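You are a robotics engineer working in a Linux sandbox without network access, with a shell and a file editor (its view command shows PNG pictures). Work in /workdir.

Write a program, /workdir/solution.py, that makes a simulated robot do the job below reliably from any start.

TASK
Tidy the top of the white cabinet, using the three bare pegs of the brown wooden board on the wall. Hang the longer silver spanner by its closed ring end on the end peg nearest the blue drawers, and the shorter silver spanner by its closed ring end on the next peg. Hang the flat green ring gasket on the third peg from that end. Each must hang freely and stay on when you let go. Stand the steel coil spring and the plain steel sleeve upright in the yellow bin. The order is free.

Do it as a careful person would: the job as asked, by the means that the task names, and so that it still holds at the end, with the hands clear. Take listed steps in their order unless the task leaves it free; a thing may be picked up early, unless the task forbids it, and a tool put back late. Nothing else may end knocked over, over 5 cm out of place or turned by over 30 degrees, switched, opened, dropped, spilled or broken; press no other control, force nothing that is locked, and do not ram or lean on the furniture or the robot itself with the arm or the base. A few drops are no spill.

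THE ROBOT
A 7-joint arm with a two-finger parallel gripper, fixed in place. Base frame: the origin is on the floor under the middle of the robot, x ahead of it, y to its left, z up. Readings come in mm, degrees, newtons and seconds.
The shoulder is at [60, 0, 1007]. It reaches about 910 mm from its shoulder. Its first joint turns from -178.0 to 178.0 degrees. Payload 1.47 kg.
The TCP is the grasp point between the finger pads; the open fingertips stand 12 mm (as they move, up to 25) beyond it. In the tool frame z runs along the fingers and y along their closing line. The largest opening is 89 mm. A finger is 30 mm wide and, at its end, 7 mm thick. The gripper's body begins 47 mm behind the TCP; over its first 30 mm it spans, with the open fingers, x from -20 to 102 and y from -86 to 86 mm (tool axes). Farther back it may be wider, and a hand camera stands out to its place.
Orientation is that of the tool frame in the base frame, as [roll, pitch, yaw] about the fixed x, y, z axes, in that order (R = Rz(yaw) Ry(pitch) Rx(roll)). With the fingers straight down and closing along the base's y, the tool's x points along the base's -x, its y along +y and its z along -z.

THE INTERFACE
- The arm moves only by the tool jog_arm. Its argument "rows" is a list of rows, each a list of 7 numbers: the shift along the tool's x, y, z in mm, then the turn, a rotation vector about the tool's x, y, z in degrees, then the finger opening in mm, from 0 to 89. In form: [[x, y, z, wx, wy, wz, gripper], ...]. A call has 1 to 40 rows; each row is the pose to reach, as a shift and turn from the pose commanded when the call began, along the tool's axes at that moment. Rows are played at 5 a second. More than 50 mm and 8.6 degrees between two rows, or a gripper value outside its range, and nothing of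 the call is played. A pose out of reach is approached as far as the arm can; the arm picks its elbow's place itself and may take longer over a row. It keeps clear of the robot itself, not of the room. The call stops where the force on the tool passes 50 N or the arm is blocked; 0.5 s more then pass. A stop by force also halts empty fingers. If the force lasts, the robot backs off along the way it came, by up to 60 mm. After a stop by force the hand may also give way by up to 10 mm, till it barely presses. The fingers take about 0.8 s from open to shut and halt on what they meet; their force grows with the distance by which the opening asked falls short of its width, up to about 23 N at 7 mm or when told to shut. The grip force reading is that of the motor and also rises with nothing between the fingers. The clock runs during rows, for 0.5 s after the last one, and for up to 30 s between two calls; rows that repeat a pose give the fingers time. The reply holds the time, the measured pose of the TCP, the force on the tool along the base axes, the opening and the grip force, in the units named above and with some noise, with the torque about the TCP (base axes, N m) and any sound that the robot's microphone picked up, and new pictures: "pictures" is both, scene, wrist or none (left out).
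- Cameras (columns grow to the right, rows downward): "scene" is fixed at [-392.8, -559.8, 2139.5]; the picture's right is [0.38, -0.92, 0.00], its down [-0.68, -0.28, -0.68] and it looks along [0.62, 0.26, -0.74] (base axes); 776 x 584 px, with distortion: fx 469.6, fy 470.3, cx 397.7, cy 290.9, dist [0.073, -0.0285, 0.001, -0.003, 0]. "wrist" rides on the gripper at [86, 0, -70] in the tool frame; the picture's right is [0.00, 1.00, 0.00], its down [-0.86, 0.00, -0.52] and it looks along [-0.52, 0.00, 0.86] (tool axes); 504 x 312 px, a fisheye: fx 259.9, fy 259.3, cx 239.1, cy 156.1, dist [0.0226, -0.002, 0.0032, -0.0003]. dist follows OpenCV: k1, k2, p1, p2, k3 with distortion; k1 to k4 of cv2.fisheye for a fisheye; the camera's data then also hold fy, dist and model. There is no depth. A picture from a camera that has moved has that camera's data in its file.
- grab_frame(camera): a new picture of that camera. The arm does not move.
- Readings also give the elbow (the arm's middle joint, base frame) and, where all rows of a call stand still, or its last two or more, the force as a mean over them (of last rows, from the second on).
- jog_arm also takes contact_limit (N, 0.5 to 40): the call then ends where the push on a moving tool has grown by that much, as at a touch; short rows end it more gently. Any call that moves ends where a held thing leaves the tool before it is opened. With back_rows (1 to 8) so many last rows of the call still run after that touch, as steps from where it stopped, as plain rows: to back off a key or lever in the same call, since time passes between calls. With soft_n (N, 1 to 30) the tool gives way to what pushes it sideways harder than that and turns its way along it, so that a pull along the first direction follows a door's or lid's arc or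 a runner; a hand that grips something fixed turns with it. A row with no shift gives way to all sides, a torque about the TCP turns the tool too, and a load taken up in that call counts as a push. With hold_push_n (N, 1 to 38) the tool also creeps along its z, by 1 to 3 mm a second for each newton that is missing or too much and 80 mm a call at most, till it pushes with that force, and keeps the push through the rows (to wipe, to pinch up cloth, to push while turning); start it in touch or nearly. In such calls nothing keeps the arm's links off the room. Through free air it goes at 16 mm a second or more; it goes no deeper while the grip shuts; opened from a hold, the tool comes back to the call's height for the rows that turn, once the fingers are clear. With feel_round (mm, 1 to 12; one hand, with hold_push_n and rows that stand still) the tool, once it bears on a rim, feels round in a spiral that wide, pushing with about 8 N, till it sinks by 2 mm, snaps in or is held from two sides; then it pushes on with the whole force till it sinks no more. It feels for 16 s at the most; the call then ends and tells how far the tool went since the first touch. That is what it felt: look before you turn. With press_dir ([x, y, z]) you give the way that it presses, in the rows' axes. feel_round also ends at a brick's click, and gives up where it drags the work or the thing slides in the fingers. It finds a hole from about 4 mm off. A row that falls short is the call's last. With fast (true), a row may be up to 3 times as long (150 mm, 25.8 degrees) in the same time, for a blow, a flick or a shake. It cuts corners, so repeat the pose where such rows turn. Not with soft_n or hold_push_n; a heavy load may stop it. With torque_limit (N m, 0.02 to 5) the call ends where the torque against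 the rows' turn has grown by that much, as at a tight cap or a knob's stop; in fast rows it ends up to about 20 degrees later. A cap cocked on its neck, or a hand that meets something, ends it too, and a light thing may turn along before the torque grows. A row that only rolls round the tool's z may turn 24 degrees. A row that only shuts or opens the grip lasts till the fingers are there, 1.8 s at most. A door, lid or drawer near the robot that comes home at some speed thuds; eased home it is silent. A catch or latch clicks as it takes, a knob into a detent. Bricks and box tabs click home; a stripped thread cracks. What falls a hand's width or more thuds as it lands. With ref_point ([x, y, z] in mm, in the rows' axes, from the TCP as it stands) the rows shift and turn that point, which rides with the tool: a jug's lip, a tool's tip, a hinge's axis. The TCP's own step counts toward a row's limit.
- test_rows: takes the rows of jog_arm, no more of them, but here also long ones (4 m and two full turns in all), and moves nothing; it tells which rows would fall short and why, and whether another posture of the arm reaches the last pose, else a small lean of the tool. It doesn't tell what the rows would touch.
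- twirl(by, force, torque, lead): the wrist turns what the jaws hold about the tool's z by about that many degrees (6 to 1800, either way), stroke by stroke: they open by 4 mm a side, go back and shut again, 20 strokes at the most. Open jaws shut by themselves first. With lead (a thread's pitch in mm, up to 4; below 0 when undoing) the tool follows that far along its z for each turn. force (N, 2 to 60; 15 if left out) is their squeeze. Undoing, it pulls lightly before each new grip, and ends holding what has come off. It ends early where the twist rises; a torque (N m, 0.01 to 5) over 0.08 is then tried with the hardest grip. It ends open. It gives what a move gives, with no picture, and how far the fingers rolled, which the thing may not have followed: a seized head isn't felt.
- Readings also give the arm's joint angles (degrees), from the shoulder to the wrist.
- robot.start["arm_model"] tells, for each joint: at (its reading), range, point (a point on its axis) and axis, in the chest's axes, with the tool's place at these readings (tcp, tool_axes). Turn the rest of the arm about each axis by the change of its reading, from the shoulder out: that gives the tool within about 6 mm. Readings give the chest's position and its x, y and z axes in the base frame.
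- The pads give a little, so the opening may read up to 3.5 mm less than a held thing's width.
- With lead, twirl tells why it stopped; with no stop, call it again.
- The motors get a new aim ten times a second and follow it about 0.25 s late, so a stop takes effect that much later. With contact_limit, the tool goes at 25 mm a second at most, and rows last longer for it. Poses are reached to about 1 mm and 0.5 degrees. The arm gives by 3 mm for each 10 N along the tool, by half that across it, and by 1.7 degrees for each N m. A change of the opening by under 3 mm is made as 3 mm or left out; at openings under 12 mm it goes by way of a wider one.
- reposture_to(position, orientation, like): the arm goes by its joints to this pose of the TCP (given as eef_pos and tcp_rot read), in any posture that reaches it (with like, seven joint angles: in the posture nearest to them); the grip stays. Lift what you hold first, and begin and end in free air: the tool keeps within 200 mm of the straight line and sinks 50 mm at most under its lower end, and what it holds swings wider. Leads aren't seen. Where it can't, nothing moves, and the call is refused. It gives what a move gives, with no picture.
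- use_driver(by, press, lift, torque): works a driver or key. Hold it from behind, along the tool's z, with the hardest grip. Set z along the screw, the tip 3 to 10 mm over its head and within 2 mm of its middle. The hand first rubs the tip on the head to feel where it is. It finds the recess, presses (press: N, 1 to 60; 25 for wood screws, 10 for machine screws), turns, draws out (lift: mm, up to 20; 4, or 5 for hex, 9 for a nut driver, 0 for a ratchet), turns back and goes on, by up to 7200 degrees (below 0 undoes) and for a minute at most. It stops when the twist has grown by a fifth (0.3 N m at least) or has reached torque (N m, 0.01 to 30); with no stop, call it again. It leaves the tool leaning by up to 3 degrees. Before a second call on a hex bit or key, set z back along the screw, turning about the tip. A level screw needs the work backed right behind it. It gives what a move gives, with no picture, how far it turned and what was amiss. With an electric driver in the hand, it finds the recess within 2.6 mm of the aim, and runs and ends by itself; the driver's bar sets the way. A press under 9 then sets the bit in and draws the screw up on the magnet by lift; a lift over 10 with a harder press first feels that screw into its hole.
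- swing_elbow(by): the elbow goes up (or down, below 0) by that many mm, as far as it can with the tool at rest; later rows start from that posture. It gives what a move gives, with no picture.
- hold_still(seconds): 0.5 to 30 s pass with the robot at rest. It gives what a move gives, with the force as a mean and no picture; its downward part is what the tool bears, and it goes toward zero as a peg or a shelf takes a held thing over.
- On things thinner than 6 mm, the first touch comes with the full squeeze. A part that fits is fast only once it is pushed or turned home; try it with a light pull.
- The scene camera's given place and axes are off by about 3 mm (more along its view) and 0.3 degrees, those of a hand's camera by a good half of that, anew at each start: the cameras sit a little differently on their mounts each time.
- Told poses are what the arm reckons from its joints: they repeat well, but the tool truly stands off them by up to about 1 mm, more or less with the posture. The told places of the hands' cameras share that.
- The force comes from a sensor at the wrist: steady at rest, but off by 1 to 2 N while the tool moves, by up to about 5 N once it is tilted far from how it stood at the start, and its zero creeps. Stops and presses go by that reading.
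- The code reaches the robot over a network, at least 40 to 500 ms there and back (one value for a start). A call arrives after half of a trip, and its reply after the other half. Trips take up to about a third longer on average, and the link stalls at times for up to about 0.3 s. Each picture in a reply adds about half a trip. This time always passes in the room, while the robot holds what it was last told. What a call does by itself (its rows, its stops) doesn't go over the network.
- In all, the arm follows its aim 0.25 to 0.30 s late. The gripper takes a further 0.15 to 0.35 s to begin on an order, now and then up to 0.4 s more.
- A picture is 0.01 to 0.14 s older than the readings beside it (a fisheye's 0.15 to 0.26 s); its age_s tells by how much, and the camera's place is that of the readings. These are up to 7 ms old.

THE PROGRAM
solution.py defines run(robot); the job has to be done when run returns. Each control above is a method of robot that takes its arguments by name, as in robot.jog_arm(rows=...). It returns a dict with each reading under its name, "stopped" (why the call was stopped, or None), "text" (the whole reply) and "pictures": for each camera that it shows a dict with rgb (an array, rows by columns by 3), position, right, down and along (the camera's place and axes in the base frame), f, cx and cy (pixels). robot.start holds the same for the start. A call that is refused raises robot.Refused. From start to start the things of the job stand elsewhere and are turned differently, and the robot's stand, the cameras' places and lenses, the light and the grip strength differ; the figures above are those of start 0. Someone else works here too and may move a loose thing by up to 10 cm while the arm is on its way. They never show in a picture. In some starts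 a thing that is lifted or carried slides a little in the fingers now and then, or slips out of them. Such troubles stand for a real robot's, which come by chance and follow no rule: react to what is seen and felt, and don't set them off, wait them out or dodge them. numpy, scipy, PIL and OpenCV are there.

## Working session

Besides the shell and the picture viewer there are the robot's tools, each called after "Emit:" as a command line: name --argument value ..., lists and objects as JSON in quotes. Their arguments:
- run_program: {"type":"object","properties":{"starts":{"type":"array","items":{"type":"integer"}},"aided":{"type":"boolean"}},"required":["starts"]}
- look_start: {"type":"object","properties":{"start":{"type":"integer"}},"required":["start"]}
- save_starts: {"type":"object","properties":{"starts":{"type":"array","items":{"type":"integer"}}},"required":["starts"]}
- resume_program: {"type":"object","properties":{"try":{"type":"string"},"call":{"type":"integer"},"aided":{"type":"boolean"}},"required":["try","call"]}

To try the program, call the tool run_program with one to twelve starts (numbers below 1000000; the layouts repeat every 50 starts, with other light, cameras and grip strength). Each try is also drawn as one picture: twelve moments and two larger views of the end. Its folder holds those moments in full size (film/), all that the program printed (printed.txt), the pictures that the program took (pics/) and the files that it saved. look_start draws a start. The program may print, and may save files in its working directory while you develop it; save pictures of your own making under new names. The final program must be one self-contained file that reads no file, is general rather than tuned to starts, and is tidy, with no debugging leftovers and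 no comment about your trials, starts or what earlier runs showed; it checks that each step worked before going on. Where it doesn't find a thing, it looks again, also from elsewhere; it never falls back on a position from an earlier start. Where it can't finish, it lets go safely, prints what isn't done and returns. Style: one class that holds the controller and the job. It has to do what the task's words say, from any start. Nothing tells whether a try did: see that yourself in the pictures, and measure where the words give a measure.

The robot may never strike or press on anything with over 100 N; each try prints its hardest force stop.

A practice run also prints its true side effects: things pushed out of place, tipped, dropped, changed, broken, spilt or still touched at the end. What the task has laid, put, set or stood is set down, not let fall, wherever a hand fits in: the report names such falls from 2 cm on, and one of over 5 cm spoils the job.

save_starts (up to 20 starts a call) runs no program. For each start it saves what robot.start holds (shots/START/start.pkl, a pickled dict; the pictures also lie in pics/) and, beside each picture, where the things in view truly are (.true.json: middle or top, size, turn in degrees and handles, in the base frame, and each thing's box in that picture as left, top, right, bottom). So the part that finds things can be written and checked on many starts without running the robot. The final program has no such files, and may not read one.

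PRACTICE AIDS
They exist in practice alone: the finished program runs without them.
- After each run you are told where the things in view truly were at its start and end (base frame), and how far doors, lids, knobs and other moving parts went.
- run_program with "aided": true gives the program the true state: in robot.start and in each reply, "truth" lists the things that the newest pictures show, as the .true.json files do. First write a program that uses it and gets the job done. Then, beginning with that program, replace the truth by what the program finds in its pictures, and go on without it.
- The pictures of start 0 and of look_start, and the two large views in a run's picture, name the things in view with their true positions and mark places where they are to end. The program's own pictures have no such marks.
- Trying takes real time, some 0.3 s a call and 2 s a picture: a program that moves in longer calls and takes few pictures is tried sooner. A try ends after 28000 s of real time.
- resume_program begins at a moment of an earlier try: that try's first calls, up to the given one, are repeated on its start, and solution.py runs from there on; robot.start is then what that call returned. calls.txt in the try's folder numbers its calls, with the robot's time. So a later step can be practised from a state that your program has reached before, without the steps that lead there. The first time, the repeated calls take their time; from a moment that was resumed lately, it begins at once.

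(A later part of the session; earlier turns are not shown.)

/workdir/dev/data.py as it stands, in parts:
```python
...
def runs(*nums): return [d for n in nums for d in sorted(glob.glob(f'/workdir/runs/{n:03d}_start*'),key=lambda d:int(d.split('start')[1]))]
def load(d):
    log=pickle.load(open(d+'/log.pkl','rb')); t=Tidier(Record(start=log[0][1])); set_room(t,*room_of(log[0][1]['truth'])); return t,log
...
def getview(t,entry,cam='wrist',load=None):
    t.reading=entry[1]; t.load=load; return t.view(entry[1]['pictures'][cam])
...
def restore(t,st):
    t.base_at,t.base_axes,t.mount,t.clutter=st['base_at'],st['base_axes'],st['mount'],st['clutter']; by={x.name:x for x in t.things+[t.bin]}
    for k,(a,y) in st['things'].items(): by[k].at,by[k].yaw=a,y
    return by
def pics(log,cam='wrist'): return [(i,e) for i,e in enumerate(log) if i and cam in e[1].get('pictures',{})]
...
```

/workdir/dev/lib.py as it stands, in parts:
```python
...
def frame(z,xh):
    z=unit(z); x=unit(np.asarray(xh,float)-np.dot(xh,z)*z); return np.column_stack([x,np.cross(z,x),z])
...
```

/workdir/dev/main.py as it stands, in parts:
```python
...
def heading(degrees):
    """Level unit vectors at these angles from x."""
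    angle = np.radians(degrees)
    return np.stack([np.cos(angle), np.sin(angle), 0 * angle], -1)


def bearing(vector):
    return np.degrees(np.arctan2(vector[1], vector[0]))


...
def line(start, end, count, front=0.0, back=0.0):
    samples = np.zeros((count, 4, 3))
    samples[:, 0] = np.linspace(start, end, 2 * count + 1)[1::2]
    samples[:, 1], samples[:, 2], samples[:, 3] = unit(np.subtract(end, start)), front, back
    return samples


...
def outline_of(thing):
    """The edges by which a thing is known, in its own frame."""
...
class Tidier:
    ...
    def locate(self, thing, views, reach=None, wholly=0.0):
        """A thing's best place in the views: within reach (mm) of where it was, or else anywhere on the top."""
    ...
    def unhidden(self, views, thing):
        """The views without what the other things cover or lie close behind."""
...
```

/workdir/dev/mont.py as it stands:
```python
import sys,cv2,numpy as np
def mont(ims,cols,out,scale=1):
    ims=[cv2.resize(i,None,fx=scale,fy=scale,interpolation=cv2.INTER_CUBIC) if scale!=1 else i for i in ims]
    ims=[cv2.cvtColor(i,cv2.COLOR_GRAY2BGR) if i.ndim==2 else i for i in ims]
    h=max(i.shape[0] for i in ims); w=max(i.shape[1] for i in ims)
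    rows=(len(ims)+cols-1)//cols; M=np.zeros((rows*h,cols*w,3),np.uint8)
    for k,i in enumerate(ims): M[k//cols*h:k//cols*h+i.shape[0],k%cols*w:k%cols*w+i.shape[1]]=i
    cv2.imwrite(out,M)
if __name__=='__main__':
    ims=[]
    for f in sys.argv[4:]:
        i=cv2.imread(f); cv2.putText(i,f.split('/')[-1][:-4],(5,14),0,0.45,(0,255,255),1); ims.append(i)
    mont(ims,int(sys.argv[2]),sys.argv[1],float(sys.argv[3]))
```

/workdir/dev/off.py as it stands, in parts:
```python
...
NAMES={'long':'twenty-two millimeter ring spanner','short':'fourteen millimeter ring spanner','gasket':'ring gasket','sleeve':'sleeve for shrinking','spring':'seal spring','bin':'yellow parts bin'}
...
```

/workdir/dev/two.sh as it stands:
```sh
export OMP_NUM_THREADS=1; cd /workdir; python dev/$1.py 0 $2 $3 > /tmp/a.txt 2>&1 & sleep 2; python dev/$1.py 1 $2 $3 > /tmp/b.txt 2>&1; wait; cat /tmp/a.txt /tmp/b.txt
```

View /tmp/m.png

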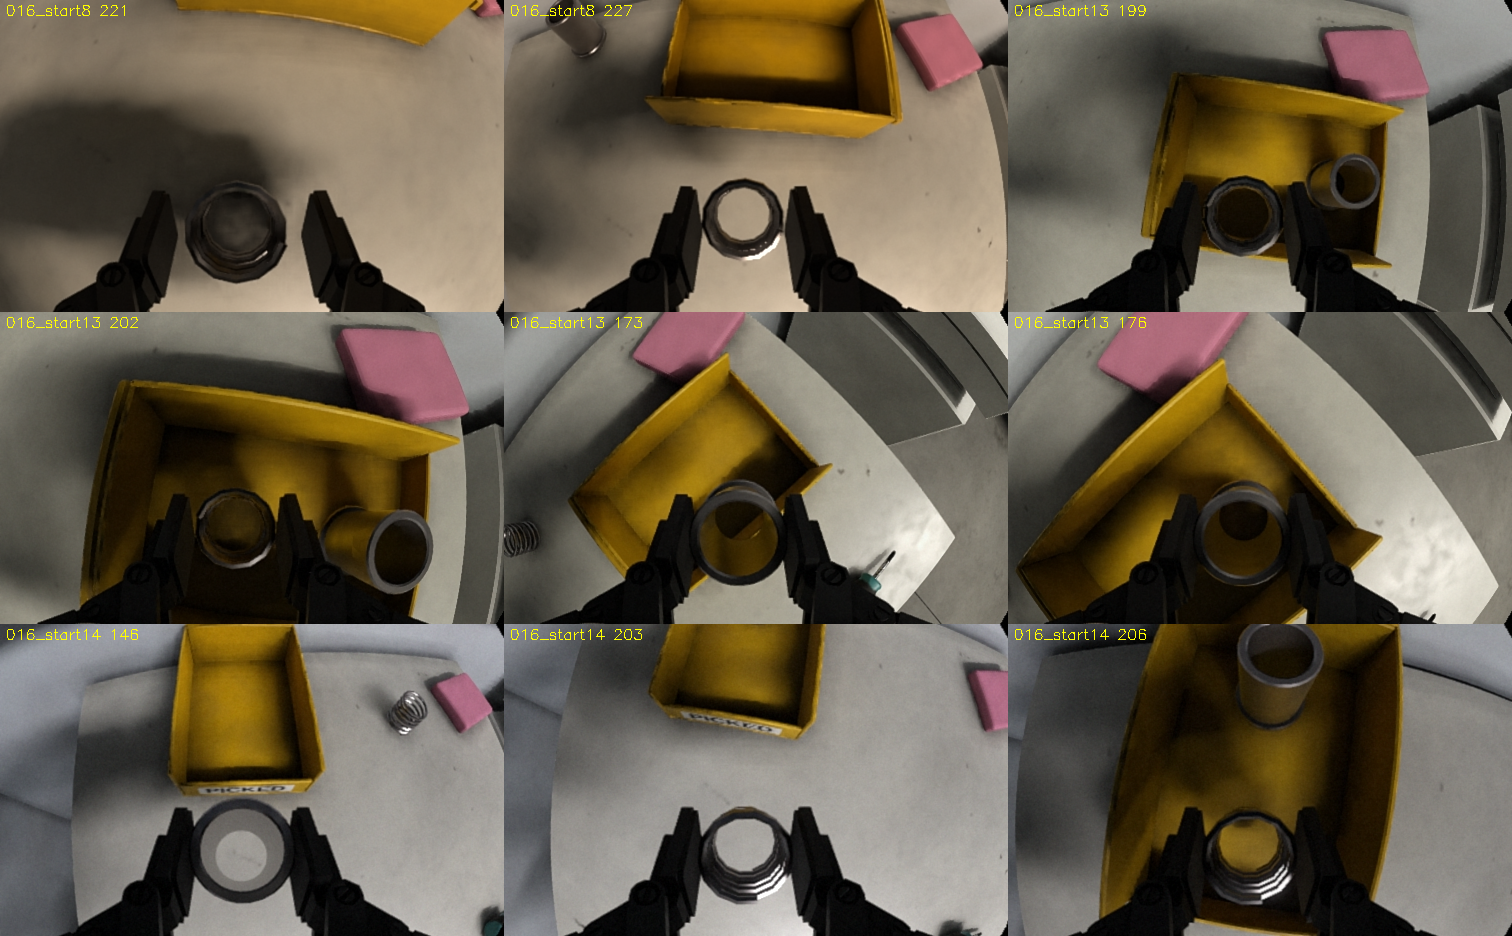

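```bash
cd /workdir && cat > dev/t14.py <<'E'
import sys; sys.path.insert(0,'/workdir/dev')
from data import *
np.set_printoptions(precision=1,suppress=True,linewidth=200)
part=int(sys.argv[1])
def variants(th):
    H=th.height; sp=th.name!='sleeve'
    o,i,d=(22,17,2.5) if sp else (21,16.5,1)
    base=outline_of(th)
    A=[('plain',np.vstack([arc(UP*(H-d),o,36),arc(UP*(H-d),i,24),arc(UP*d,i,24)]))]
    B=[('plain',np.vstack([arc(UP*(H-d),o,36),arc(UP*d,i,24)]))]
    C=[('plain',np.vstack([arc(UP*(H-d),o,36)]))]
    return base,A,B,C
for d in runs(15,16)[part::2]:
    t,log=load(d)
    for i,e in pics(log):
        st=e[2]
        if not st['load'] or st['load'][0] not in ('sleeve','coil spring'): continue
        by=restore(t,st); th=by[st['load'][0]]; key='sleeve' if th.name=='sleeve' else 'spring'
        v=getview(t,e); at,frame=t.pose; off,hf=st['load'][1:]
        x=[x for x in e[1].get('truth',[]) if x['name']==NAMES[key]]
        axes=frame@hf.T; foot=at-axes@off
        tr=None
        if x:
            c=t.base_at+t.base_axes@np.array(x[0]['centre']); tr=(c-foot)@axes-UP*th.height/2
        def place(values):
            return foot+values[:,[1,2,0]]@axes.T, np.broadcast_to(axes[:,2],(len(values),3))
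        s=f'{d[-11:]} {i} {key} T{np.degrees(np.arccos(-hf[2,2])):.0f} true {tr} '
        for o in variants(th):
            val,sc=t.fit([v],o,place,(-18,0,0),(24,6,3),(3,1.5,1.5),60)
            s+=f'| {sc:.2f} {val[0]-(tr[2] if tr is not None else 0):5.1f} '
        print(s,flush=True)
E
bash dev/two.sh t14
```

```text
/015_start1 273 spring T40 true [-0.9  0.1 -0.7] | 0.45 -17.5 | 0.40  -2.7 | 0.41  -2.7 | 0.65  -4.6 
/015_start1 276 spring T40 true [-1.1  0.5 -0.3] | 0.46  -3.5 | 0.43 -23.2 | 0.41 -32.9 | 0.66  -5.0 
/015_start1 300 sleeve T50 true [1.  0.7 0.6] | 0.57   4.5 | 0.56   5.2 | 0.50   7.8 | 0.73 -25.9 
/015_start1 303 sleeve T50 true [1.3 0.1 0.6] | 0.50   4.4 | 0.53   3.5 | 0.53   6.3 | 0.71 -28.8 
/016_start7 140 sleeve T29 true [ 0.6  0.9 -0.6] | 0.55   3.8 | 0.55   5.1 | 0.54 -20.0 | 0.68 -20.2 
/016_start7 143 sleeve T29 true [ 0.3 -0.1 -0. ] | 0.56   3.9 | 0.58   4.1 | 0.56 -21.0 | 0.70 -20.6 
/016_start7 186 spring T12 true [-3.2 -0.1 -0.3] | 0.46  -5.6 | 0.40 -22.6 | 0.43  -3.5 | 0.56  -9.1 
/016_start7 189 spring T12 true [-2.8  0.4 -0.1] | 0.43 -11.9 | 0.40  -5.0 | 0.42  -9.9 | 0.51 -15.5 
/016_start9 139 spring T40 true [-0.2  0.1  0.7] | 0.51 -32.4 | 0.38  -3.5 | 0.42  -3.5 | 0.70  -3.5 
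/016_start9 142 spring T40 true [0.2 0.2 0.8] | 0.42 -35.3 | 0.40  -1.4 | 0.44  -2.1 | 0.63  -7.8 
/016_start9 166 sleeve T50 true [-1.3 -0.2  0.3] | 0.63   3.8 | 0.63   3.3 | 0.58   3.5 | 0.77 -24.1 
/016_start9 169 sleeve T50 true [-0.7 -0.7  0.3] | 0.54   1.0 | 0.60   3.8 | 0.62   3.4 | 0.69 -27.0 
016_start11 175 sleeve T50 true [ 0.9 -0.4  0.6] | 0.60   3.3 | 0.65   3.3 | 0.66   3.1 | 0.67   2.9 
016_start11 178 sleeve T50 true [ 1.  -1.2  0.1] | 0.53   3.6 | 0.59   3.2 | 0.64   5.3 | 0.74 -26.4 
016_start11 201 spring T45 true [-0.4 -0.7  0.2] | 0.48  -4.5 | 0.39  -6.6 | 0.41  -5.3 | 0.69  -6.4 
016_start11 204 spring T45 true [-0.9 -1.5  0.4] | 0.45 -22.7 | 0.40  -0.5 | 0.43  -0.5 | 0.61  -8.4 
016_start13 173 sleeve T35 true [-0.6 -0.6 -1.9] | 0.54   1.7 | 0.50   2.8 | 0.52 -27.2 | 0.69 -27.6 
016_start13 176 sleeve T35 true [-0.8 -0.4 -1.1] | 0.51   3.5 | 0.46   4.1 | 0.58 -29.3 | 0.72 -29.1 
016_start13 199 spring T40 true [ -0.5  -0.6 -23. ] | 0.48  -9.6 | 0.47 -16.2 | 0.51   2.9 | 0.59  -7.8 
016_start13 202 spring T40 true [ -0.3  -0.7 -23.4] | 0.45 -14.3 | 0.41 -13.6 | 0.44  -6.4 | 0.64  -8.3 
016_start13 207 spring T40 true [  0.1  -0.5 -23.3] | 0.45  -3.9 | 0.42 -12.1 | 0.45 -10.6 | 0.61 -12.3 
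016_start13 211 spring T40 true [ -1.7  -0.4 -25.5] | 0.46  -2.8 | 0.48  -6.7 | 0.57  -6.5 | 0.74  -6.7 
016_start13 214 spring T40 true [ -2.3  -0.1 -25.4] | 0.46  -3.8 | 0.48  -5.1 | 0.57  -6.8 | 0.74  -6.8 
016_start13 217 spring T40 true [ -2.1  -0.7 -24.8] | 0.44 -18.9 | 0.46  -5.0 | 0.53  -7.8 | 0.67  -5.7 
016_start13 220 spring T40 true [ -1.8  -0.2 -25.5] | 0.49 -11.3 | 0.45  -5.5 | 0.49  -6.6 | 0.70  -6.2 
016_start13 224 spring T40 true [ -2.   -0.2 -24.7] | 0.49  -7.0 | 0.49  -7.9 | 0.51  -8.7 | 0.65  -8.1 
016_start13 230 spring T40 true [ -1.6  -0.7 -25.2] | 0.46 -10.9 | 0.43   8.4 | 0.47  -6.3 | 0.68  -5.7 
/015_start2 166 sleeve T29 true [ 0.9  0.5 -0.1] | 0.53   2.9 | 0.55   3.7 | 0.55   3.7 | 0.65   3.5 
/015_start2 169 sleeve T29 true [1.5 0.8 0.4] | 0.55   3.2 | 0.54   3.2 | 0.54 -23.6 | 0.67 -23.6 
/015_start2 211 spring T12 true [-4.3  0.   0.2] | 0.46  -9.0 | 0.44 -14.9 | 0.45  -3.8 | 0.62 -14.5 
/015_start2 214 spring T12 true [-4.5 -0.2  0.7] | 0.45  -9.0 | 0.41 -15.0 | 0.42   2.4 | 0.59  -0.7 
/016_start6 160 spring T40 true [  2.2   0.2 -26.6] | 0.44  -8.9 | 0.41  -3.2 | 0.45  -3.2 | 0.62  -4.4 
/016_start6 163 spring T40 true [  1.9  -0.1 -26.4] | 0.42  -8.8 | 0.41 -13.9 | 0.46  -4.9 | 0.61 -11.4 
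/016_start6 217 sleeve T50 true [ 1.1 -0.6 -4.7] | 0.53   4.7 | 0.51   6.0 | 0.51   3.4 | 0.74 -27.1 
/016_start6 220 sleeve T50 true [ 0.7 -0.2 -4.7] | 0.51   2.5 | 0.51   2.5 | 0.54   2.8 | 0.72 -28.5 
/016_start8 227 spring T40 true [  4.3  -0.2 -37. ] | 0.44  -7.1 | 0.38  -7.5 | 0.42  -3.7 | 0.66  -5.8 
016_start10 141 sleeve T40 true [ 2.  -0.4 -0.3] | 0.58   3.3 | 0.62   3.1 | 0.62   3.5 | 0.71   3.7 
016_start10 144 sleeve T40 true [ 1.5 -1.  -0.3] | 0.53   3.7 | 0.58   1.4 | 0.57   5.4 | 0.73 -30.3 
016_start10 167 spring T29 true [ 0.5 -0.1 -0.7] | 0.44 -11.7 | 0.39   3.9 | 0.46 -14.5 | 0.52 -13.0 
016_start10 170 spring T29 true [ 0.5 -0.2 -0.8] | 0.47 -20.7 | 0.43 -11.7 | 0.52 -11.7 | 0.64  -6.3 
016_start12 161 sleeve T40 true [ 0.5 -0.5 -0.1] | 0.57   2.2 | 0.60   2.6 | 0.59   5.2 | 0.72 -27.4 
016_start12 164 sleeve T40 true [ 0.3 -0.9 -0.5] | 0.52   3.3 | 0.58   2.2 | 0.62   5.9 | 0.71 -28.0 
016_start12 188 spring T29 true [ 0.1 -0.  -0. ] | 0.45   0.4 | 0.40 -10.3 | 0.47  -3.2 | 0.55  -9.5 
016_start12 191 spring T29 true [ 0.3 -0.2 -0.3] | 0.45 -20.5 | 0.40  -8.5 | 0.49  -8.5 | 0.58  -9.6 
016_start14 146 sleeve T50 true [ 0.2 -0.1 -0.2] | 0.60   3.4 | 0.68   3.8 | 0.65   2.6 | 0.79 -24.0 
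016_start14 149 sleeve T50 true [-0.7  0.1 -3.8] | 0.52   5.5 | 0.59   4.9 | 0.59   4.9 | 0.72 -20.0 
016_start14 203 spring T35 true [ 0.1 -0.3 -0.7] | 0.48 -13.9 | 0.37  -3.2 | 0.42 -11.5 | 0.60 -19.7 
016_start14 206 spring T35 true [-0.  -0.2 -0.7] | 0.46 -23.8 | 0.43  -7.2 | 0.50  -7.5 | 0.61  -5.8 
```

```bash
cd /workdir && cat > dev/t14.py <<'E'
import sys; sys.path.insert(0,'/workdir/dev')
from data import *
np.set_printoptions(precision=1,suppress=True,linewidth=200)
part=int(sys.argv[1])
for d in runs(15,16)[part::2]:
    t,log=load(d)
    for i,e in pics(log):
        st=e[2]
        if not st['load'] or st['load'][0] not in ('sleeve','coil spring'): continue
        by=restore(t,st); th=by[st['load'][0]]; key='sleeve' if th.name=='sleeve' else 'spring'
        v=getview(t,e); at,frame=t.pose; off,hf=st['load'][1:]
        x=[x for x in e[1].get('truth',[]) if x['name']==NAMES[key]]
        axes=frame@hf.T; foot=at-axes@off
        c=t.base_at+t.base_axes@np.array(x[0]['centre']); tr=(c-foot)@axes-UP*th.height/2
        def place(values):
            return foot+values[:,[1,2,0]]@axes.T, np.broadcast_to(axes[:,2],(len(values),3))
        o=[('plain',arc(UP*(th.height-1),21.5 if key=='sleeve' else 21,36))]
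        s=f'{d[-7:]} {i} {key[:3]} T{np.degrees(np.arccos(-hf[2,2])):.0f} true {tr[2]:5.1f} '
        for z in range(20,-45,-5):
            val,sc=t.fit([v],o,place,(z,0,0),(0,4.5,1.5),(1.5,1.5,1.5),20)
            s+=f' {sc*100:2.0f}'+('*' if abs(z-tr[2])<=2.5 else ' ')
        print(s,flush=True)
E
bash dev/two.sh t14 | sort -k3,3 -k6,6n
```

```text
_start6 217 sle T50 true  -4.7  39  36  40  41  59  50* 44  57  55  46  62  73  66 
_start6 220 sle T50 true  -4.7  32  34  36  41  62  55* 47  58  51  50  55  72  65 
start14 149 sle T50 true  -3.8  30  33  36  39  63  59* 52  55  55  69  68  63  49 
start13 173 sle T35 true  -1.9  27  31  46  49  58* 53  46  49  43  55  59  39  38 
start13 176 sle T35 true  -1.1  30  35  42  52  58* 48  53  51  43  51  57  37  36 
_start7 140 sle T29 true  -0.6  32  35  43  61  61* 50  48  43  35  40  40  39  38 
start12 164 sle T40 true  -0.5  33  37  39  56  56* 53  54  53  50  61  69  67  49 
start10 141 sle T40 true  -0.3  31  32  36  54  70* 47  53  60  48  61  64  55  48 
start10 144 sle T40 true  -0.3  32  33  37  58  66* 51  57  54  55  60  70  73  54 
start14 146 sle T50 true  -0.2  36  36  40  42  68* 42  51  50  44  78  69  36  30 
_start2 166 sle T29 true  -0.1  30  30  33  46  66* 42  55  47  54  33  34  32  34 
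start12 161 sle T40 true  -0.1  34  38  46  56  64* 48  53  54  51  66  70  68  53 
_start7 143 sle T29 true  -0.0  31  33  42  51  68* 48  50  47  41  37  38  38  35 
start11 178 sle T50 true   0.1  32  36  39  64  64* 59  59  58  63  66  72  48  45 
_start9 166 sle T50 true   0.3  31  33  42  51  68* 41  54  44  47  74  71  35  31 
_start9 169 sle T50 true   0.3  32  35  39  59  63* 55  61  58  68  68  70  59  39 
_start2 169 sle T29 true   0.4  37  39  35  45  63* 42  53  50  48  36  39  37  35 
_start1 300 sle T50 true   0.6  40  40  51  60  57* 48  55  52  49  68  73  64  50 
_start1 303 sle T50 true   0.6  34  36  40  63  53* 52  59  55  45  62  70  68  49 
start11 175 sle T50 true   0.6  35  34  38  44  66* 46  58  44  58  69  49  37  33 
_start8 227 spr T40 true -37.0  31  33  31  27  23  24  26  27  31  33  38  62* 63 
_start6 160 spr T40 true -26.6  35  37  38  34  36  33  34  35  42  62* 58  53  49 
_start6 163 spr T40 true -26.4  34  36  38  31  34  31  34  36  42  58* 56  57  56 
start13 211 spr T40 true -25.5  24  23  25  22  24  29  31  36  44  71* 66  54  55 
start13 220 spr T40 true -25.5  28  27  26  29  33  32  33  37  46  70* 59  57  50 
start13 214 spr T40 true -25.4  27  24  23  25  27  31  34  36  42  70* 66  53  59 
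start13 230 spr T40 true -25.2  28  26  24  28  33  30  30  36  45  68* 56  53  49 
start13 217 spr T40 true -24.8  24  25  28  24  26  35  35  41  49  66* 61  52  60 
start13 224 spr T40 true -24.7  29  27  26  27  31  33  34  38  43  62* 59  54  59 
start13 202 spr T40 true -23.4  32  31  29  36  32  38  37  40  59  64* 58  57  57 
start13 207 spr T40 true -23.3  31  28  30  31  36  34  34  40  55  63* 58  50  48 
start13 199 spr T40 true -23.0  30  27  25  28  29  31  35  45  52  59* 56  55  51 
start10 170 spr T29 true  -0.8  38  41  40  46  53* 60  59  54  50  50  51  54  53 
_start1 273 spr T40 true  -0.7  33  42  39  43  60* 50  49  48  46  57  47  47  53 
start10 167 spr T29 true  -0.7  28  28  38  44  45* 49  51  54  48  53  49  53  54 
start14 203 spr T35 true  -0.7  27  30  43  46  52* 54  58  60  54  55  53  55  51 
start14 206 spr T35 true  -0.7  38  35  43  56  56* 58  58  55  60  54  53  53  49 
_start1 276 spr T40 true  -0.3  36  35  37  42  60* 54  51  54  52  57  49  46  48 
_start7 186 spr T12 true  -0.3  25  27  45  50  49* 53  53  54  54  53  54  52  51 
start12 191 spr T29 true  -0.3  35  37  43  56  56* 57  50  49  51  47  46  47  46 
_start7 189 spr T12 true  -0.1  25  26  41  44  49* 48  48  46  44  50  50  47  41 
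start12 188 spr T29 true  -0.0  37  39  46  49  49* 57  54  44  48  47  45  51  52 
_start2 211 spr T12 true   0.2  25  28  39  50  58* 55  59  58  61  59  45  48  46 
start11 201 spr T45 true   0.2  30  33  34  38  66* 53  50  48  50  48  48  50  51 
start11 204 spr T45 true   0.4  35  34  36  48  56* 55  52  49  51  47  49  53  51 
_start2 214 spr T12 true   0.7  28  28  46  55  54* 52  54  50  53  44  43  43  43 
_start9 139 spr T40 true   0.7  33  34  34  35  69* 56  54  48  55  45  46  44  45 
_start9 142 spr T40 true   0.8  31  33  32  40  59* 58  56  51  51  48  51  46  49 
```

```bash
cd /workdir && cp -r src /tmp/src_v1 && cat > dev/t15.py <<'E'
import sys; sys.path.insert(0,'/workdir/dev')
from data import *
np.set_printoptions(precision=1,suppress=True,linewidth=200)
part=int(sys.argv[1])
def end(middle,normal,outer,inner):
    face=np.vstack([arc(middle,outer,24),arc(middle,inner,18)]); face[:,2]=normal
    side=arc(middle,outer,24,near_side=True); side[:,3]=normal
    return np.vstack([face,side])
def tube(th,coils=False):
    top=UP*(th.height-1)
    e=[end(top,UP,th.outer,th.inner),end(UP*1,-UP,th.foot,th.inner)]
    e+=[line(Y*s*th.outer+UP*8,Y*s*th.outer+top,12) for s in(-1,1)]
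    return [('plain',np.vstack(e))]
def lying(t,th,views,start,reach,step,beam,wholly=1.0):
    tilt=94 if th is t.sleeve else 90; z=24 if th is t.sleeve else 22
    def place(v):
        ax=heading(v[:,2])*np.sin(np.radians(tilt))+UP*np.cos(np.radians(tilt))
        return np.column_stack([v[:,:2],np.full(len(v),TOP+z)])-ax*th.height/2,ax
    return t.fit(views,tube(th),place,start,reach,(step,step,step*1.7),beam,wholly)
if __name__=='__main__':
  for d in runs(16)[part::2]:
    t,log=load(d); t.sleeve.outer=21.5; t.sleeve.foot=26; t.sleeve.inner=17
    groups=[[]]
    for i,e in pics(log):
        if e[0]=='survey>look_down>look': groups[-1].append(e)
        elif groups[-1]: groups.append([])
        if len(groups[-1])==5: groups.append([])
    groups=[g for g in groups if len(g)>=4]
    for g in (groups[-3:] if d.endswith(('t5','t8','13')) else groups[:1]):
        k=[i for i,e in enumerate(log) if e is g[-1]][0]; st=log[min(k+1,len(log)-1)][2]
        by=restore(t,st); views=[getview(t,e) for e in g]
        tr={x['name']:x for e in g for x in e[1]['truth']}
        for key in ('sleeve','spring'):
            th=getattr(t,key); x=tr[NAMES[key]]; c=t.base_at+t.base_axes@np.array(x['centre']); yaw=x['yaw']+bearing(t.base_axes[:,0])
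            vs=t.unhidden(views,th); t0=time.time(); f=t.locate(th,vs); t1=time.time()
            low,high=np.array(CABINET)[:,:2]
            v,sc=lying(t,th,vs,(*(low+high)/2,0),(*(high-low)/2,180 if key=='sleeve' else 90),12,300)
            print(d[-7:],k,key,'tilt',x['tilt'],'stand %.2f'%f.score,f.at[:2]-c[:2],'lie %.2f'%sc,v[:2]-c[:2],'%.0f'%((v[2]-yaw+180)%360-180),'%.0fs %.0fs'%(t1-t0,time.time()-t1),flush=True)
E
bash dev/two.sh t15
```

```text
_start5 372 sleeve tilt 94 stand 0.23 [-170.7 -549.4] lie 0.38 [0.4 1.1] -89 1s 6s
_start5 372 spring tilt 90 stand 0.24 [ -64.4 -273.9] lie 0.41 [-0.5  1.4] 90 0s 3s
_start5 403 sleeve tilt 94 stand 0.23 [-161.7 -585.7] lie 0.40 [0.  0.9] -86 1s 6s
_start5 403 spring tilt 90 stand 0.23 [-4.9 10.3] lie 0.35 [100.9 268. ] 173 0s 3s
_start5 431 sleeve tilt 94 stand 0.21 [ -71.7 -449.8] lie 0.39 [0.1 0.9] -88 1s 5s
_start5 431 spring tilt 90 stand 0.23 [106.  267.2] lie 0.35 [-0.6  1.1] 89 0s 3s
_start7 27 sleeve tilt 0 stand 0.47 [ 0.5 -0.3] lie 0.31 [ 115.7 -368.5] 73 1s 6s
_start7 27 spring tilt 0 stand 0.36 [0.9 0.1] lie 0.30 [ -70.4 -307.6] 174 0s 4s
_start9 26 sleeve tilt 0 stand 0.51 [ 0.1 -0.3] lie 0.30 [-315.1 -675.5] -1 1s 6s
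_start9 26 spring tilt 0 stand 0.40 [-0.4  0.2] lie 0.29 [15.6  5.3] -43 0s 3s
start11 27 sleeve tilt 0 stand 0.49 [-0.4  1.4] lie 0.29 [-387.9 -585.2] -125 1s 6s
start11 27 spring tilt 0 stand 0.37 [0.8 3.4] lie 0.31 [ 33.9 -27.5] 6 0s 3s
start13 312 sleeve tilt 0 stand 0.47 [0.5 0.8] lie 0.32 [193.2 427.3] 121 1s 6s
start13 312 spring tilt 90 stand 0.24 [ 3.8 -4.3] lie 0.38 [-0.1 -0. ] 88 0s 3s
start13 335 sleeve tilt 0 stand 0.50 [1.5 1. ] lie 0.31 [ 13.1 133. ] 148 1s 6s
start13 335 spring tilt 90 stand 0.24 [-10.3  -0.3] lie 0.35 [-0.2  0.3] 90 0s 3s
start13 360 sleeve tilt 0 stand 0.50 [1.5 0.7] lie 0.33 [192.4 426.8] 121 1s 6s
start13 360 spring tilt 90 stand 0.24 [ 5.3 -3.9] lie 0.40 [0.3 0.4] 89 0s 3s
_start6 24 sleeve tilt 0 stand 0.50 [1.4 0.2] lie 0.29 [-195.  -271.7] -46 1s 6s
_start6 24 spring tilt 0 stand 0.37 [1.2 0.5] lie 0.28 [18.2  8.3] -25 0s 3s
_start8 356 sleeve tilt 94 stand 0.21 [-16.  -16.5] lie 0.46 [ 0.2 -0.1] 95 1s 5s
_start8 356 spring tilt 90 stand 0.25 [-3.2  1.2] lie 0.39 [-0.3  0.1] 91 0s 3s
_start8 383 sleeve tilt 94 stand 0.22 [-15.5 -16.7] lie 0.49 [-0.3 -0.5] 96 1s 5s
_start8 383 spring tilt 90 stand 0.25 [-6.6  2.1] lie 0.39 [-0.1 -0.7] 92 0s 3s
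_start8 410 sleeve tilt 94 stand 0.20 [ 106.5 -237.5] lie 0.47 [-0.3 -0.5] 95 0s 6s
_start8 410 spring tilt 90 stand 0.21 [149.8 197. ] lie 0.39 [ 0.2 -0.4] 91 0s 3s
start10 25 sleeve tilt 0 stand 0.49 [ 0.4 -0.5] lie 0.28 [ -22.7 -570.9] -59 1s 6s
start10 25 spring tilt 0 stand 0.42 [ 0.3 -0.2] lie 0.28 [4.5 3.8] -69 0s 3s
start12 25 sleeve tilt 0 stand 0.51 [-1.8  0.2] lie 0.30 [-251.9 -411.9] 179 1s 5s
start12 25 spring tilt 0 stand 0.38 [-0.2  1.2] lie 0.35 [-329.1 -454.8] 145 0s 3s
start14 27 sleeve tilt 0 stand 0.47 [0.5 1.3] lie 0.31 [-391.4 -636. ] -166 1s 5s
start14 27 spring tilt 0 stand 0.39 [-0.5  1.3] lie 0.28 [-0.4  7.1] -127 0s 3s
```

```bash
cd /workdir && for d in runs/01[56]_*; do echo "== $d"; grep -E "PLAN (sleeve|coil)|take>back_out|stand_in_bin>set_down>travel|park>set_down>travel" $d/calls.log | sed -n '/PLAN/,$p' | sed -e 's/F \[.*//' -e 's/stand_in_bin>set_down>//' | cut -c1-120; done | head -120
```

```text
== runs/015_start1
PLAN coil spring tilt 40 cost 5 merit 24 
PLAN coil spring tilt 40 cost 5 merit 26 
268 take>back_out>jog jog 11 t 463.9 at [ -142.4 -1053.4  1038.1] q [-82   1 -13 122   1  17  -1] 
269 travel>sweep>sweep rep 0 t 465.8 at [  -48.1 -1130.9  1058.2] q [-85  23 -10  88  12  30 -15] 
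270 travel>sweep>sweep>sweep rep 0 t 467.2 at [   -2.6 -1153.3  1053.2] q [-87  34  -9  72  18  36 -22] 
271 travel>sweep>sweep>sweep rep 0 t 468.5 at [   38.4 -1164.8  1041.6] q [-90  46  -4  55  20  42 -28] 
PLAN sleeve tilt 50 cost 13 merit 24 
295 take>back_out>jog jog 30 t 517.3 at [  63.1 -726.7 1076.9] q [-52  -1  -6 121  43  15 -51] 
296 travel>sweep rep 0 t 519.6 at [  65.2 -764.9 1028.2] q [-65  10  -3 107  44  41 -34] 
297 travel>sweep>sweep rep 0 t 521.0 at [  76.2 -987.  1062. ] q [-82  26  -2  82  42  43 -46] 
298 travel>sweep>sweep rep 0 t 522.4 at [  -14.7 -1206.6  1080.6] q [-100   43    0   56   40   45  -56] 
== runs/015_start2
PLAN sleeve tilt 29 cost 4 merit 35 
PLAN sleeve tilt 29 cost 4 merit 36 
162 take>back_out>jog jog 13 t 275.1 at [  41.9 -766.  1058.1] q [-53 -20   0 133   0  38   0] 
163 travel>sweep rep 0 t 276.9 at [  26.  -874.8 1067.9] q [-78 -12   4 121  22  53 -27] 
164 travel>sweep rep 0 t 278.0 at [  50.3 -961.7 1062.8] q [-79  -4   2 116  16  42 -31] 
PLAN coil spring tilt 40 cost 5 merit 26 park
188 take>back_out>jog jog 28 t 331.9 at [  87.2 -799.8 1038.5] q [-55 -12  -2 136  -1  16   1] 
189 park>set_down>travel>sweep rep 0 t 333.3 at [  84.1 -835.6 1038.5] q [-60 -12   0 135   0  16   0] 
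PLAN coil spring tilt 12 cost 4 merit 36 
208 take>back_out>jog jog 16 t 368.9 at [  51.1 -828.1 1053.1] q [-57  -5  -3 112   0  61   0] 
209 travel>sweep rep 0 t 370.9 at [  51.3 -967.8 1056.4] q [-74   6  -1  98   0  64   0] 
== runs/016_start10
PLAN sleeve tilt 40 cost 8 merit 31 
137 take>back_out>jog jog 22 t 238.8 at [  57.5 -676.5 1069.6] q [-13  -3  -1 122   0  22   0] 
138 travel>sweep rep 0 t 241.0 at [  67.6 -804.  1047.3] q [-18   7  -7 115  -4  15   5] 
139 travel>sweep rep 0 t 242.6 at [  57.9 -952.6 1074.4] q [-35  19  -1  92   0  29   0] 
PLAN coil spring tilt 29 cost 11 merit 31 
163 take>back_out>jog jog 21 t 292.1 at [  56.2 -769.8 1058.1] q [-22   6  -1 105   1  39   0] 
164 travel>sweep rep 0 t 293.4 at [  71.3 -738.9 1003. ] q [-22  13   1 102  10  44  -5] 
165 travel>sweep rep 0 t 295.5 at [  49.9 -936.  1062. ] q [-34  22  -1  84   1  45   0] 
== runs/016_start11
PLAN coil spring tilt 45 cost 9 merit 15 
PLAN sleeve tilt 50 cost 6 merit 11 
172 take>back_out>jog jog 22 t 362.7 at [  83.5 -745.2 1057. ] q [-32  -6 -25 125  55  24 -73] 
173 travel>sweep rep 0 t 365.6 at [  86.2 -905.5 1060.5] q [-66   3  -4 123   0   4   0] 
PLAN coil spring tilt 45 cost 13 merit -1 
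197 take>back_out>jog jog 33 t 433.2 at [  89.3 -610.4 1058.4] q [-37  -4   0 122 -47  32  68] 
198 travel>sweep rep 0 t 436.6 at [ -198.2 -1069.8  1001.1] q [-97 -13  -5 142 -25  12  70] 
199 travel>sweep rep 0 t 441.4 at [  68.4 -950.8 1061.1] q [-79  10  -4 103  50  46 -78] 
== runs/016_start12
PLAN sleeve tilt 40 cost 8 merit 28 
156 take>back_out>jog jog 25 t 262.3 at [  62.3 -714.6 1069.9] q [-40   0 -17 118   0  22   0] 
157 travel>sweep rep 0 t 264.9 at [ -136.4 -1118.5  1062.9] q [-74  11 -25 107  -4  24   1] 
158 travel>sweep>sweep rep 0 t 266.4 at [  -35.  -1142.3  1078.3] q [-83  26 -12  81  -3  33   1] 
159 travel>sweep>sweep rep 0 t 268.6 at [   27.7 -1167.4  1074.4] q [-90  42  -2  56   1  42   0] 
PLAN coil spring tilt 29 cost 11 merit 27 
183 take>back_out>jog jog 23 t 311.9 at [  44.7 -785.4 1057.6] q [-63   5  -1 108   1  38   0] 
184 travel>sweep rep 0 t 314.3 at [   33.7 -1052.2  1069.1] q [-72  28 -14  78   3  42  14] 
185 travel>sweep>sweep rep 0 t 316.3 at [   54.4 -1071.8  1067.8] q [-76  37 -11  61   0  51  16] 
186 travel>sweep>sweep rep 0 t 318.3 at [   57.2 -1094.2  1061.9] q [-78  47 -12  45   0  60  16] 
== runs/016_start13
PLAN sleeve tilt 35 cost 7 merit 28 
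168 take>back_out>jog jog 23 t 297.3 at [  53.9 -615.1 1070.1] q [ -2 -15  -1 131  -1  30   1] 
169 travel>sweep>sweep rep 0 t 300.1 at [ -86.2 -926.8 1077.7] q [  1 -12 -27 122 -54  59  17] 
170 travel>sweep>sweep rep 0 t 302.0 at [ -345.2 -1120.7  1287. ] q [   5   -8  -54  112 -107   88   34] 
171 travel>sweep rep 0 t 305.3 at [   62.6 -1102.5  1074.4] q [-44  28  -1  76   0  41   0] 
PLAN coil spring tilt 40 cost 8 merit 24 
195 take>back_out>jog jog 24 t 353.4 at [  73.4 -795.6 1050.6] q [-23  -4   1 126   0  19   0] 
196 travel>sweep rep 0 t 354.9 at [  42.5 -955.8 1064.8] q [-30   4  -7 112  12  25  -9] 
197 travel>sweep rep 0 t 357.1 at [   71.4 -1065.6  1054.4] q [-54  33   5  69  35  58 -69] 
221 travel>sweep rep 0 t 397.5 at [  -95.2 -1086.   1129.5] q [-56   6  -3  95  28  51 -58] 
222 travel>sweep rep 0 t 399.9 at [   69.5 -1066.2  1055.1] q [-54  33   5  70  35  58 -70] 
== runs/016_start14
PLAN sleeve tilt 50 cost 9 merit 29 
143 take>back_out>jog jog 30 t 236.9 at [  77.8 -685.4 1068.3] q [-54 -11 -15 129  54  28 -74] 
144 travel>sweep rep 0 t 238.4 at [  76.7 -784.  1072.4] q [-76  -4   0 123  52  22 -65] 
PLAN coil spring tilt 40 cost 12 merit 22 
168 take>back_out>jog jog 26 t 290.9 at [  185.1 -1014.3   994.2] q [-84  46  -3  63  18  33 -24] 
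PLAN coil spring tilt 35 cost 11 merit 24 
200 take>back_out>jog jog 24 t 349.2 at [  60.  -941.7 1057.8] q [-97  14   8  98  11  34 -22] 
201 travel>sweep rep 0 t 351.0 at [  54.3 -822.9 1062.1] q [-81   4  -5 108  34  48 -64] 
== runs/016_start5
PLAN sleeve tilt 35 cost 7 merit 30 
174 take>back_out>jog jog 24 t 302.1 at [ 100.3 -718.8 1030. ] q [ -9 -13   0 135   0  23   0] 
PLAN coil spring tilt 35 cost 4 merit 32 
216 take>back_out>jog jog 21 t 374.1 at [  81.9 -814.2 1038.9] q [-18 -12  -1 132  -2  25   2] 
217 travel>sweep rep 0 t 376.6 at [  11.1 -956.6 1071.3] q [-27 -12 -11 127   7  32  14] 
218 travel>sweep rep 0 t 378.0 at [   33.9 -1059.1  1069.4] q [-29   4 -15 108   4  36  16] 
PLAN coil spring tilt 22 cost 3 merit 34 
258 take>back_out>jog jog 12 t 443.7 at [  82.9 -936.9 1039.7] q [-30   4  -1 108   0  46   0] 
== runs/016_start6
PLAN coil spring tilt 40 cost 5 merit 32 
155 take>back_out>jog jog 29 t 294.7 at [  88.6 -845.4 1037.4] q [-11   3 -14 120   2  17  -2] 
156 travel>sweep>sweep rep 0 t 296.6 at [   15.5 -1092.4  1049.3] q [-40  18  -7 100  15  20 -29] 
157 travel>sweep>sweep rep 0 t 298.3 at [ -181.8 -1305.4  1045.9] q [-67  33  -2  80  29  24 -56] 
158 travel>sweep rep 0 t 299.9 at [   72.  -1133.7  1041.7] q [-49  38  -2  65  33  47 -52] 
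PLAN sleeve tilt 45 cost 9 merit 28 
PLAN sleeve tilt 50 cost 9 merit 25 
212 take>back_out>jog jog 31 t 409.6 at [  83.4 -559.9 1069.9] q [ -6 -10  13 128 -54  28  74] 
213 travel>sweep>sweep rep 0 t 411.4 at [ -46.1 -914.2 1069.9] q [-26 -14 -10 130 -30  27  56] 
214 travel>sweep>sweep rep 0 t 413.0 at [ -356.5 -1097.5  1057.2] q [-44 -16 -33 131  -5  27  38] 
215 travel>sweep rep 0 t 415.9 at [   49.  -1067.1  1072.8] q [ -9  22 -42  96  61  29 -59] 
== runs/016_start7
PLAN sleeve tilt 29 cost 4 merit 32 
136 take>back_out>jog jog 15 t 212.8 at [  41.3 -773.3 1058.1] q [-57  -8  -2 122  -1  38   1] 
137 travel>sweep rep 0 t 214.9 at [ -117.1 -1116.2  1147.4] q [-60  14 -31  82 -26  72   5] 
138 travel>sweep rep 0 t 216.5 at [   58.8 -1184.   1062.6] q [-90  42   0  52   0  57   0] 
PLAN coil spring tilt 40 cost 5 merit 25 park
162 take>back_out>jog jog 28 t 263.6 at [  84.8 -800.9 1037.9] q [-65  -1   4 125   0  17   0] 
163 park>set_down>travel>sweep rep 0 t 264.8 at [  83.7 -835.1 1038.5] q [-66   0   2 123   0  17   0] 
PLAN coil spring tilt 12 cost 4 merit 32 
182 take>back_out>jog jog 16 t 297.9 at [  53.8 -823.  1054. ] q [-62   8  -1  97   0  63   0] 
183 travel>sweep rep 0 t 300.4 at [ -116.8 -1189.6  1091. ] q [-86  33 -20  56   3  81  -9] 
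184 travel>sweep rep 0 t 302.4 at [    4.5 -1151.2  1057.3] q [-90  46  -2  39   1  83   0] 
== runs/016_start8
PLAN coil spring tilt 40 cost 5 merit 26 
224 take>back_out>jog jog 11 t 373.0 at [  25.1 -885.5 1038.1] q [-70  -5  -3 126  34  26 -49] 
225 travel>sweep rep 0 t 374.4 at [  84.1 -920.3 1041.8] q [-70   7  -4 111  32  28 -46] 
PLAN sleeve tilt 56 cost 14 merit 0 
268 take>back_out>jog jog 33 t 462.4 at [ 236.6 -707.8 1025.7] q [-49  23   0  96 -70  20  83] 
PLAN sleeve tilt 56 cost 7 merit 0 
307 take>back_out>jog jog 22 t 534.2 at [ 146.6 -739.1 1025.3] q [-28   9 -30 115  85  24 -96] 
== runs/016_start9
PLAN coil spring tilt 40 cost 5 merit 25 
135 take>back_out>jog jog 16 t 214.7 at [  79.6 -796.6 1038.6] q [-40  -2 -21 124  22  20 -31] 
136 travel>sweep rep 0 t 216.4 at [  -67.2 -1159.9  1152.3] q [-58   6 -38 107  33  16 -42] 
137 travel>sweep rep 0 t 217.9 at [  86.1 -977.  1041.5] q [-78  16  -4  96  42  45 -70] 
```

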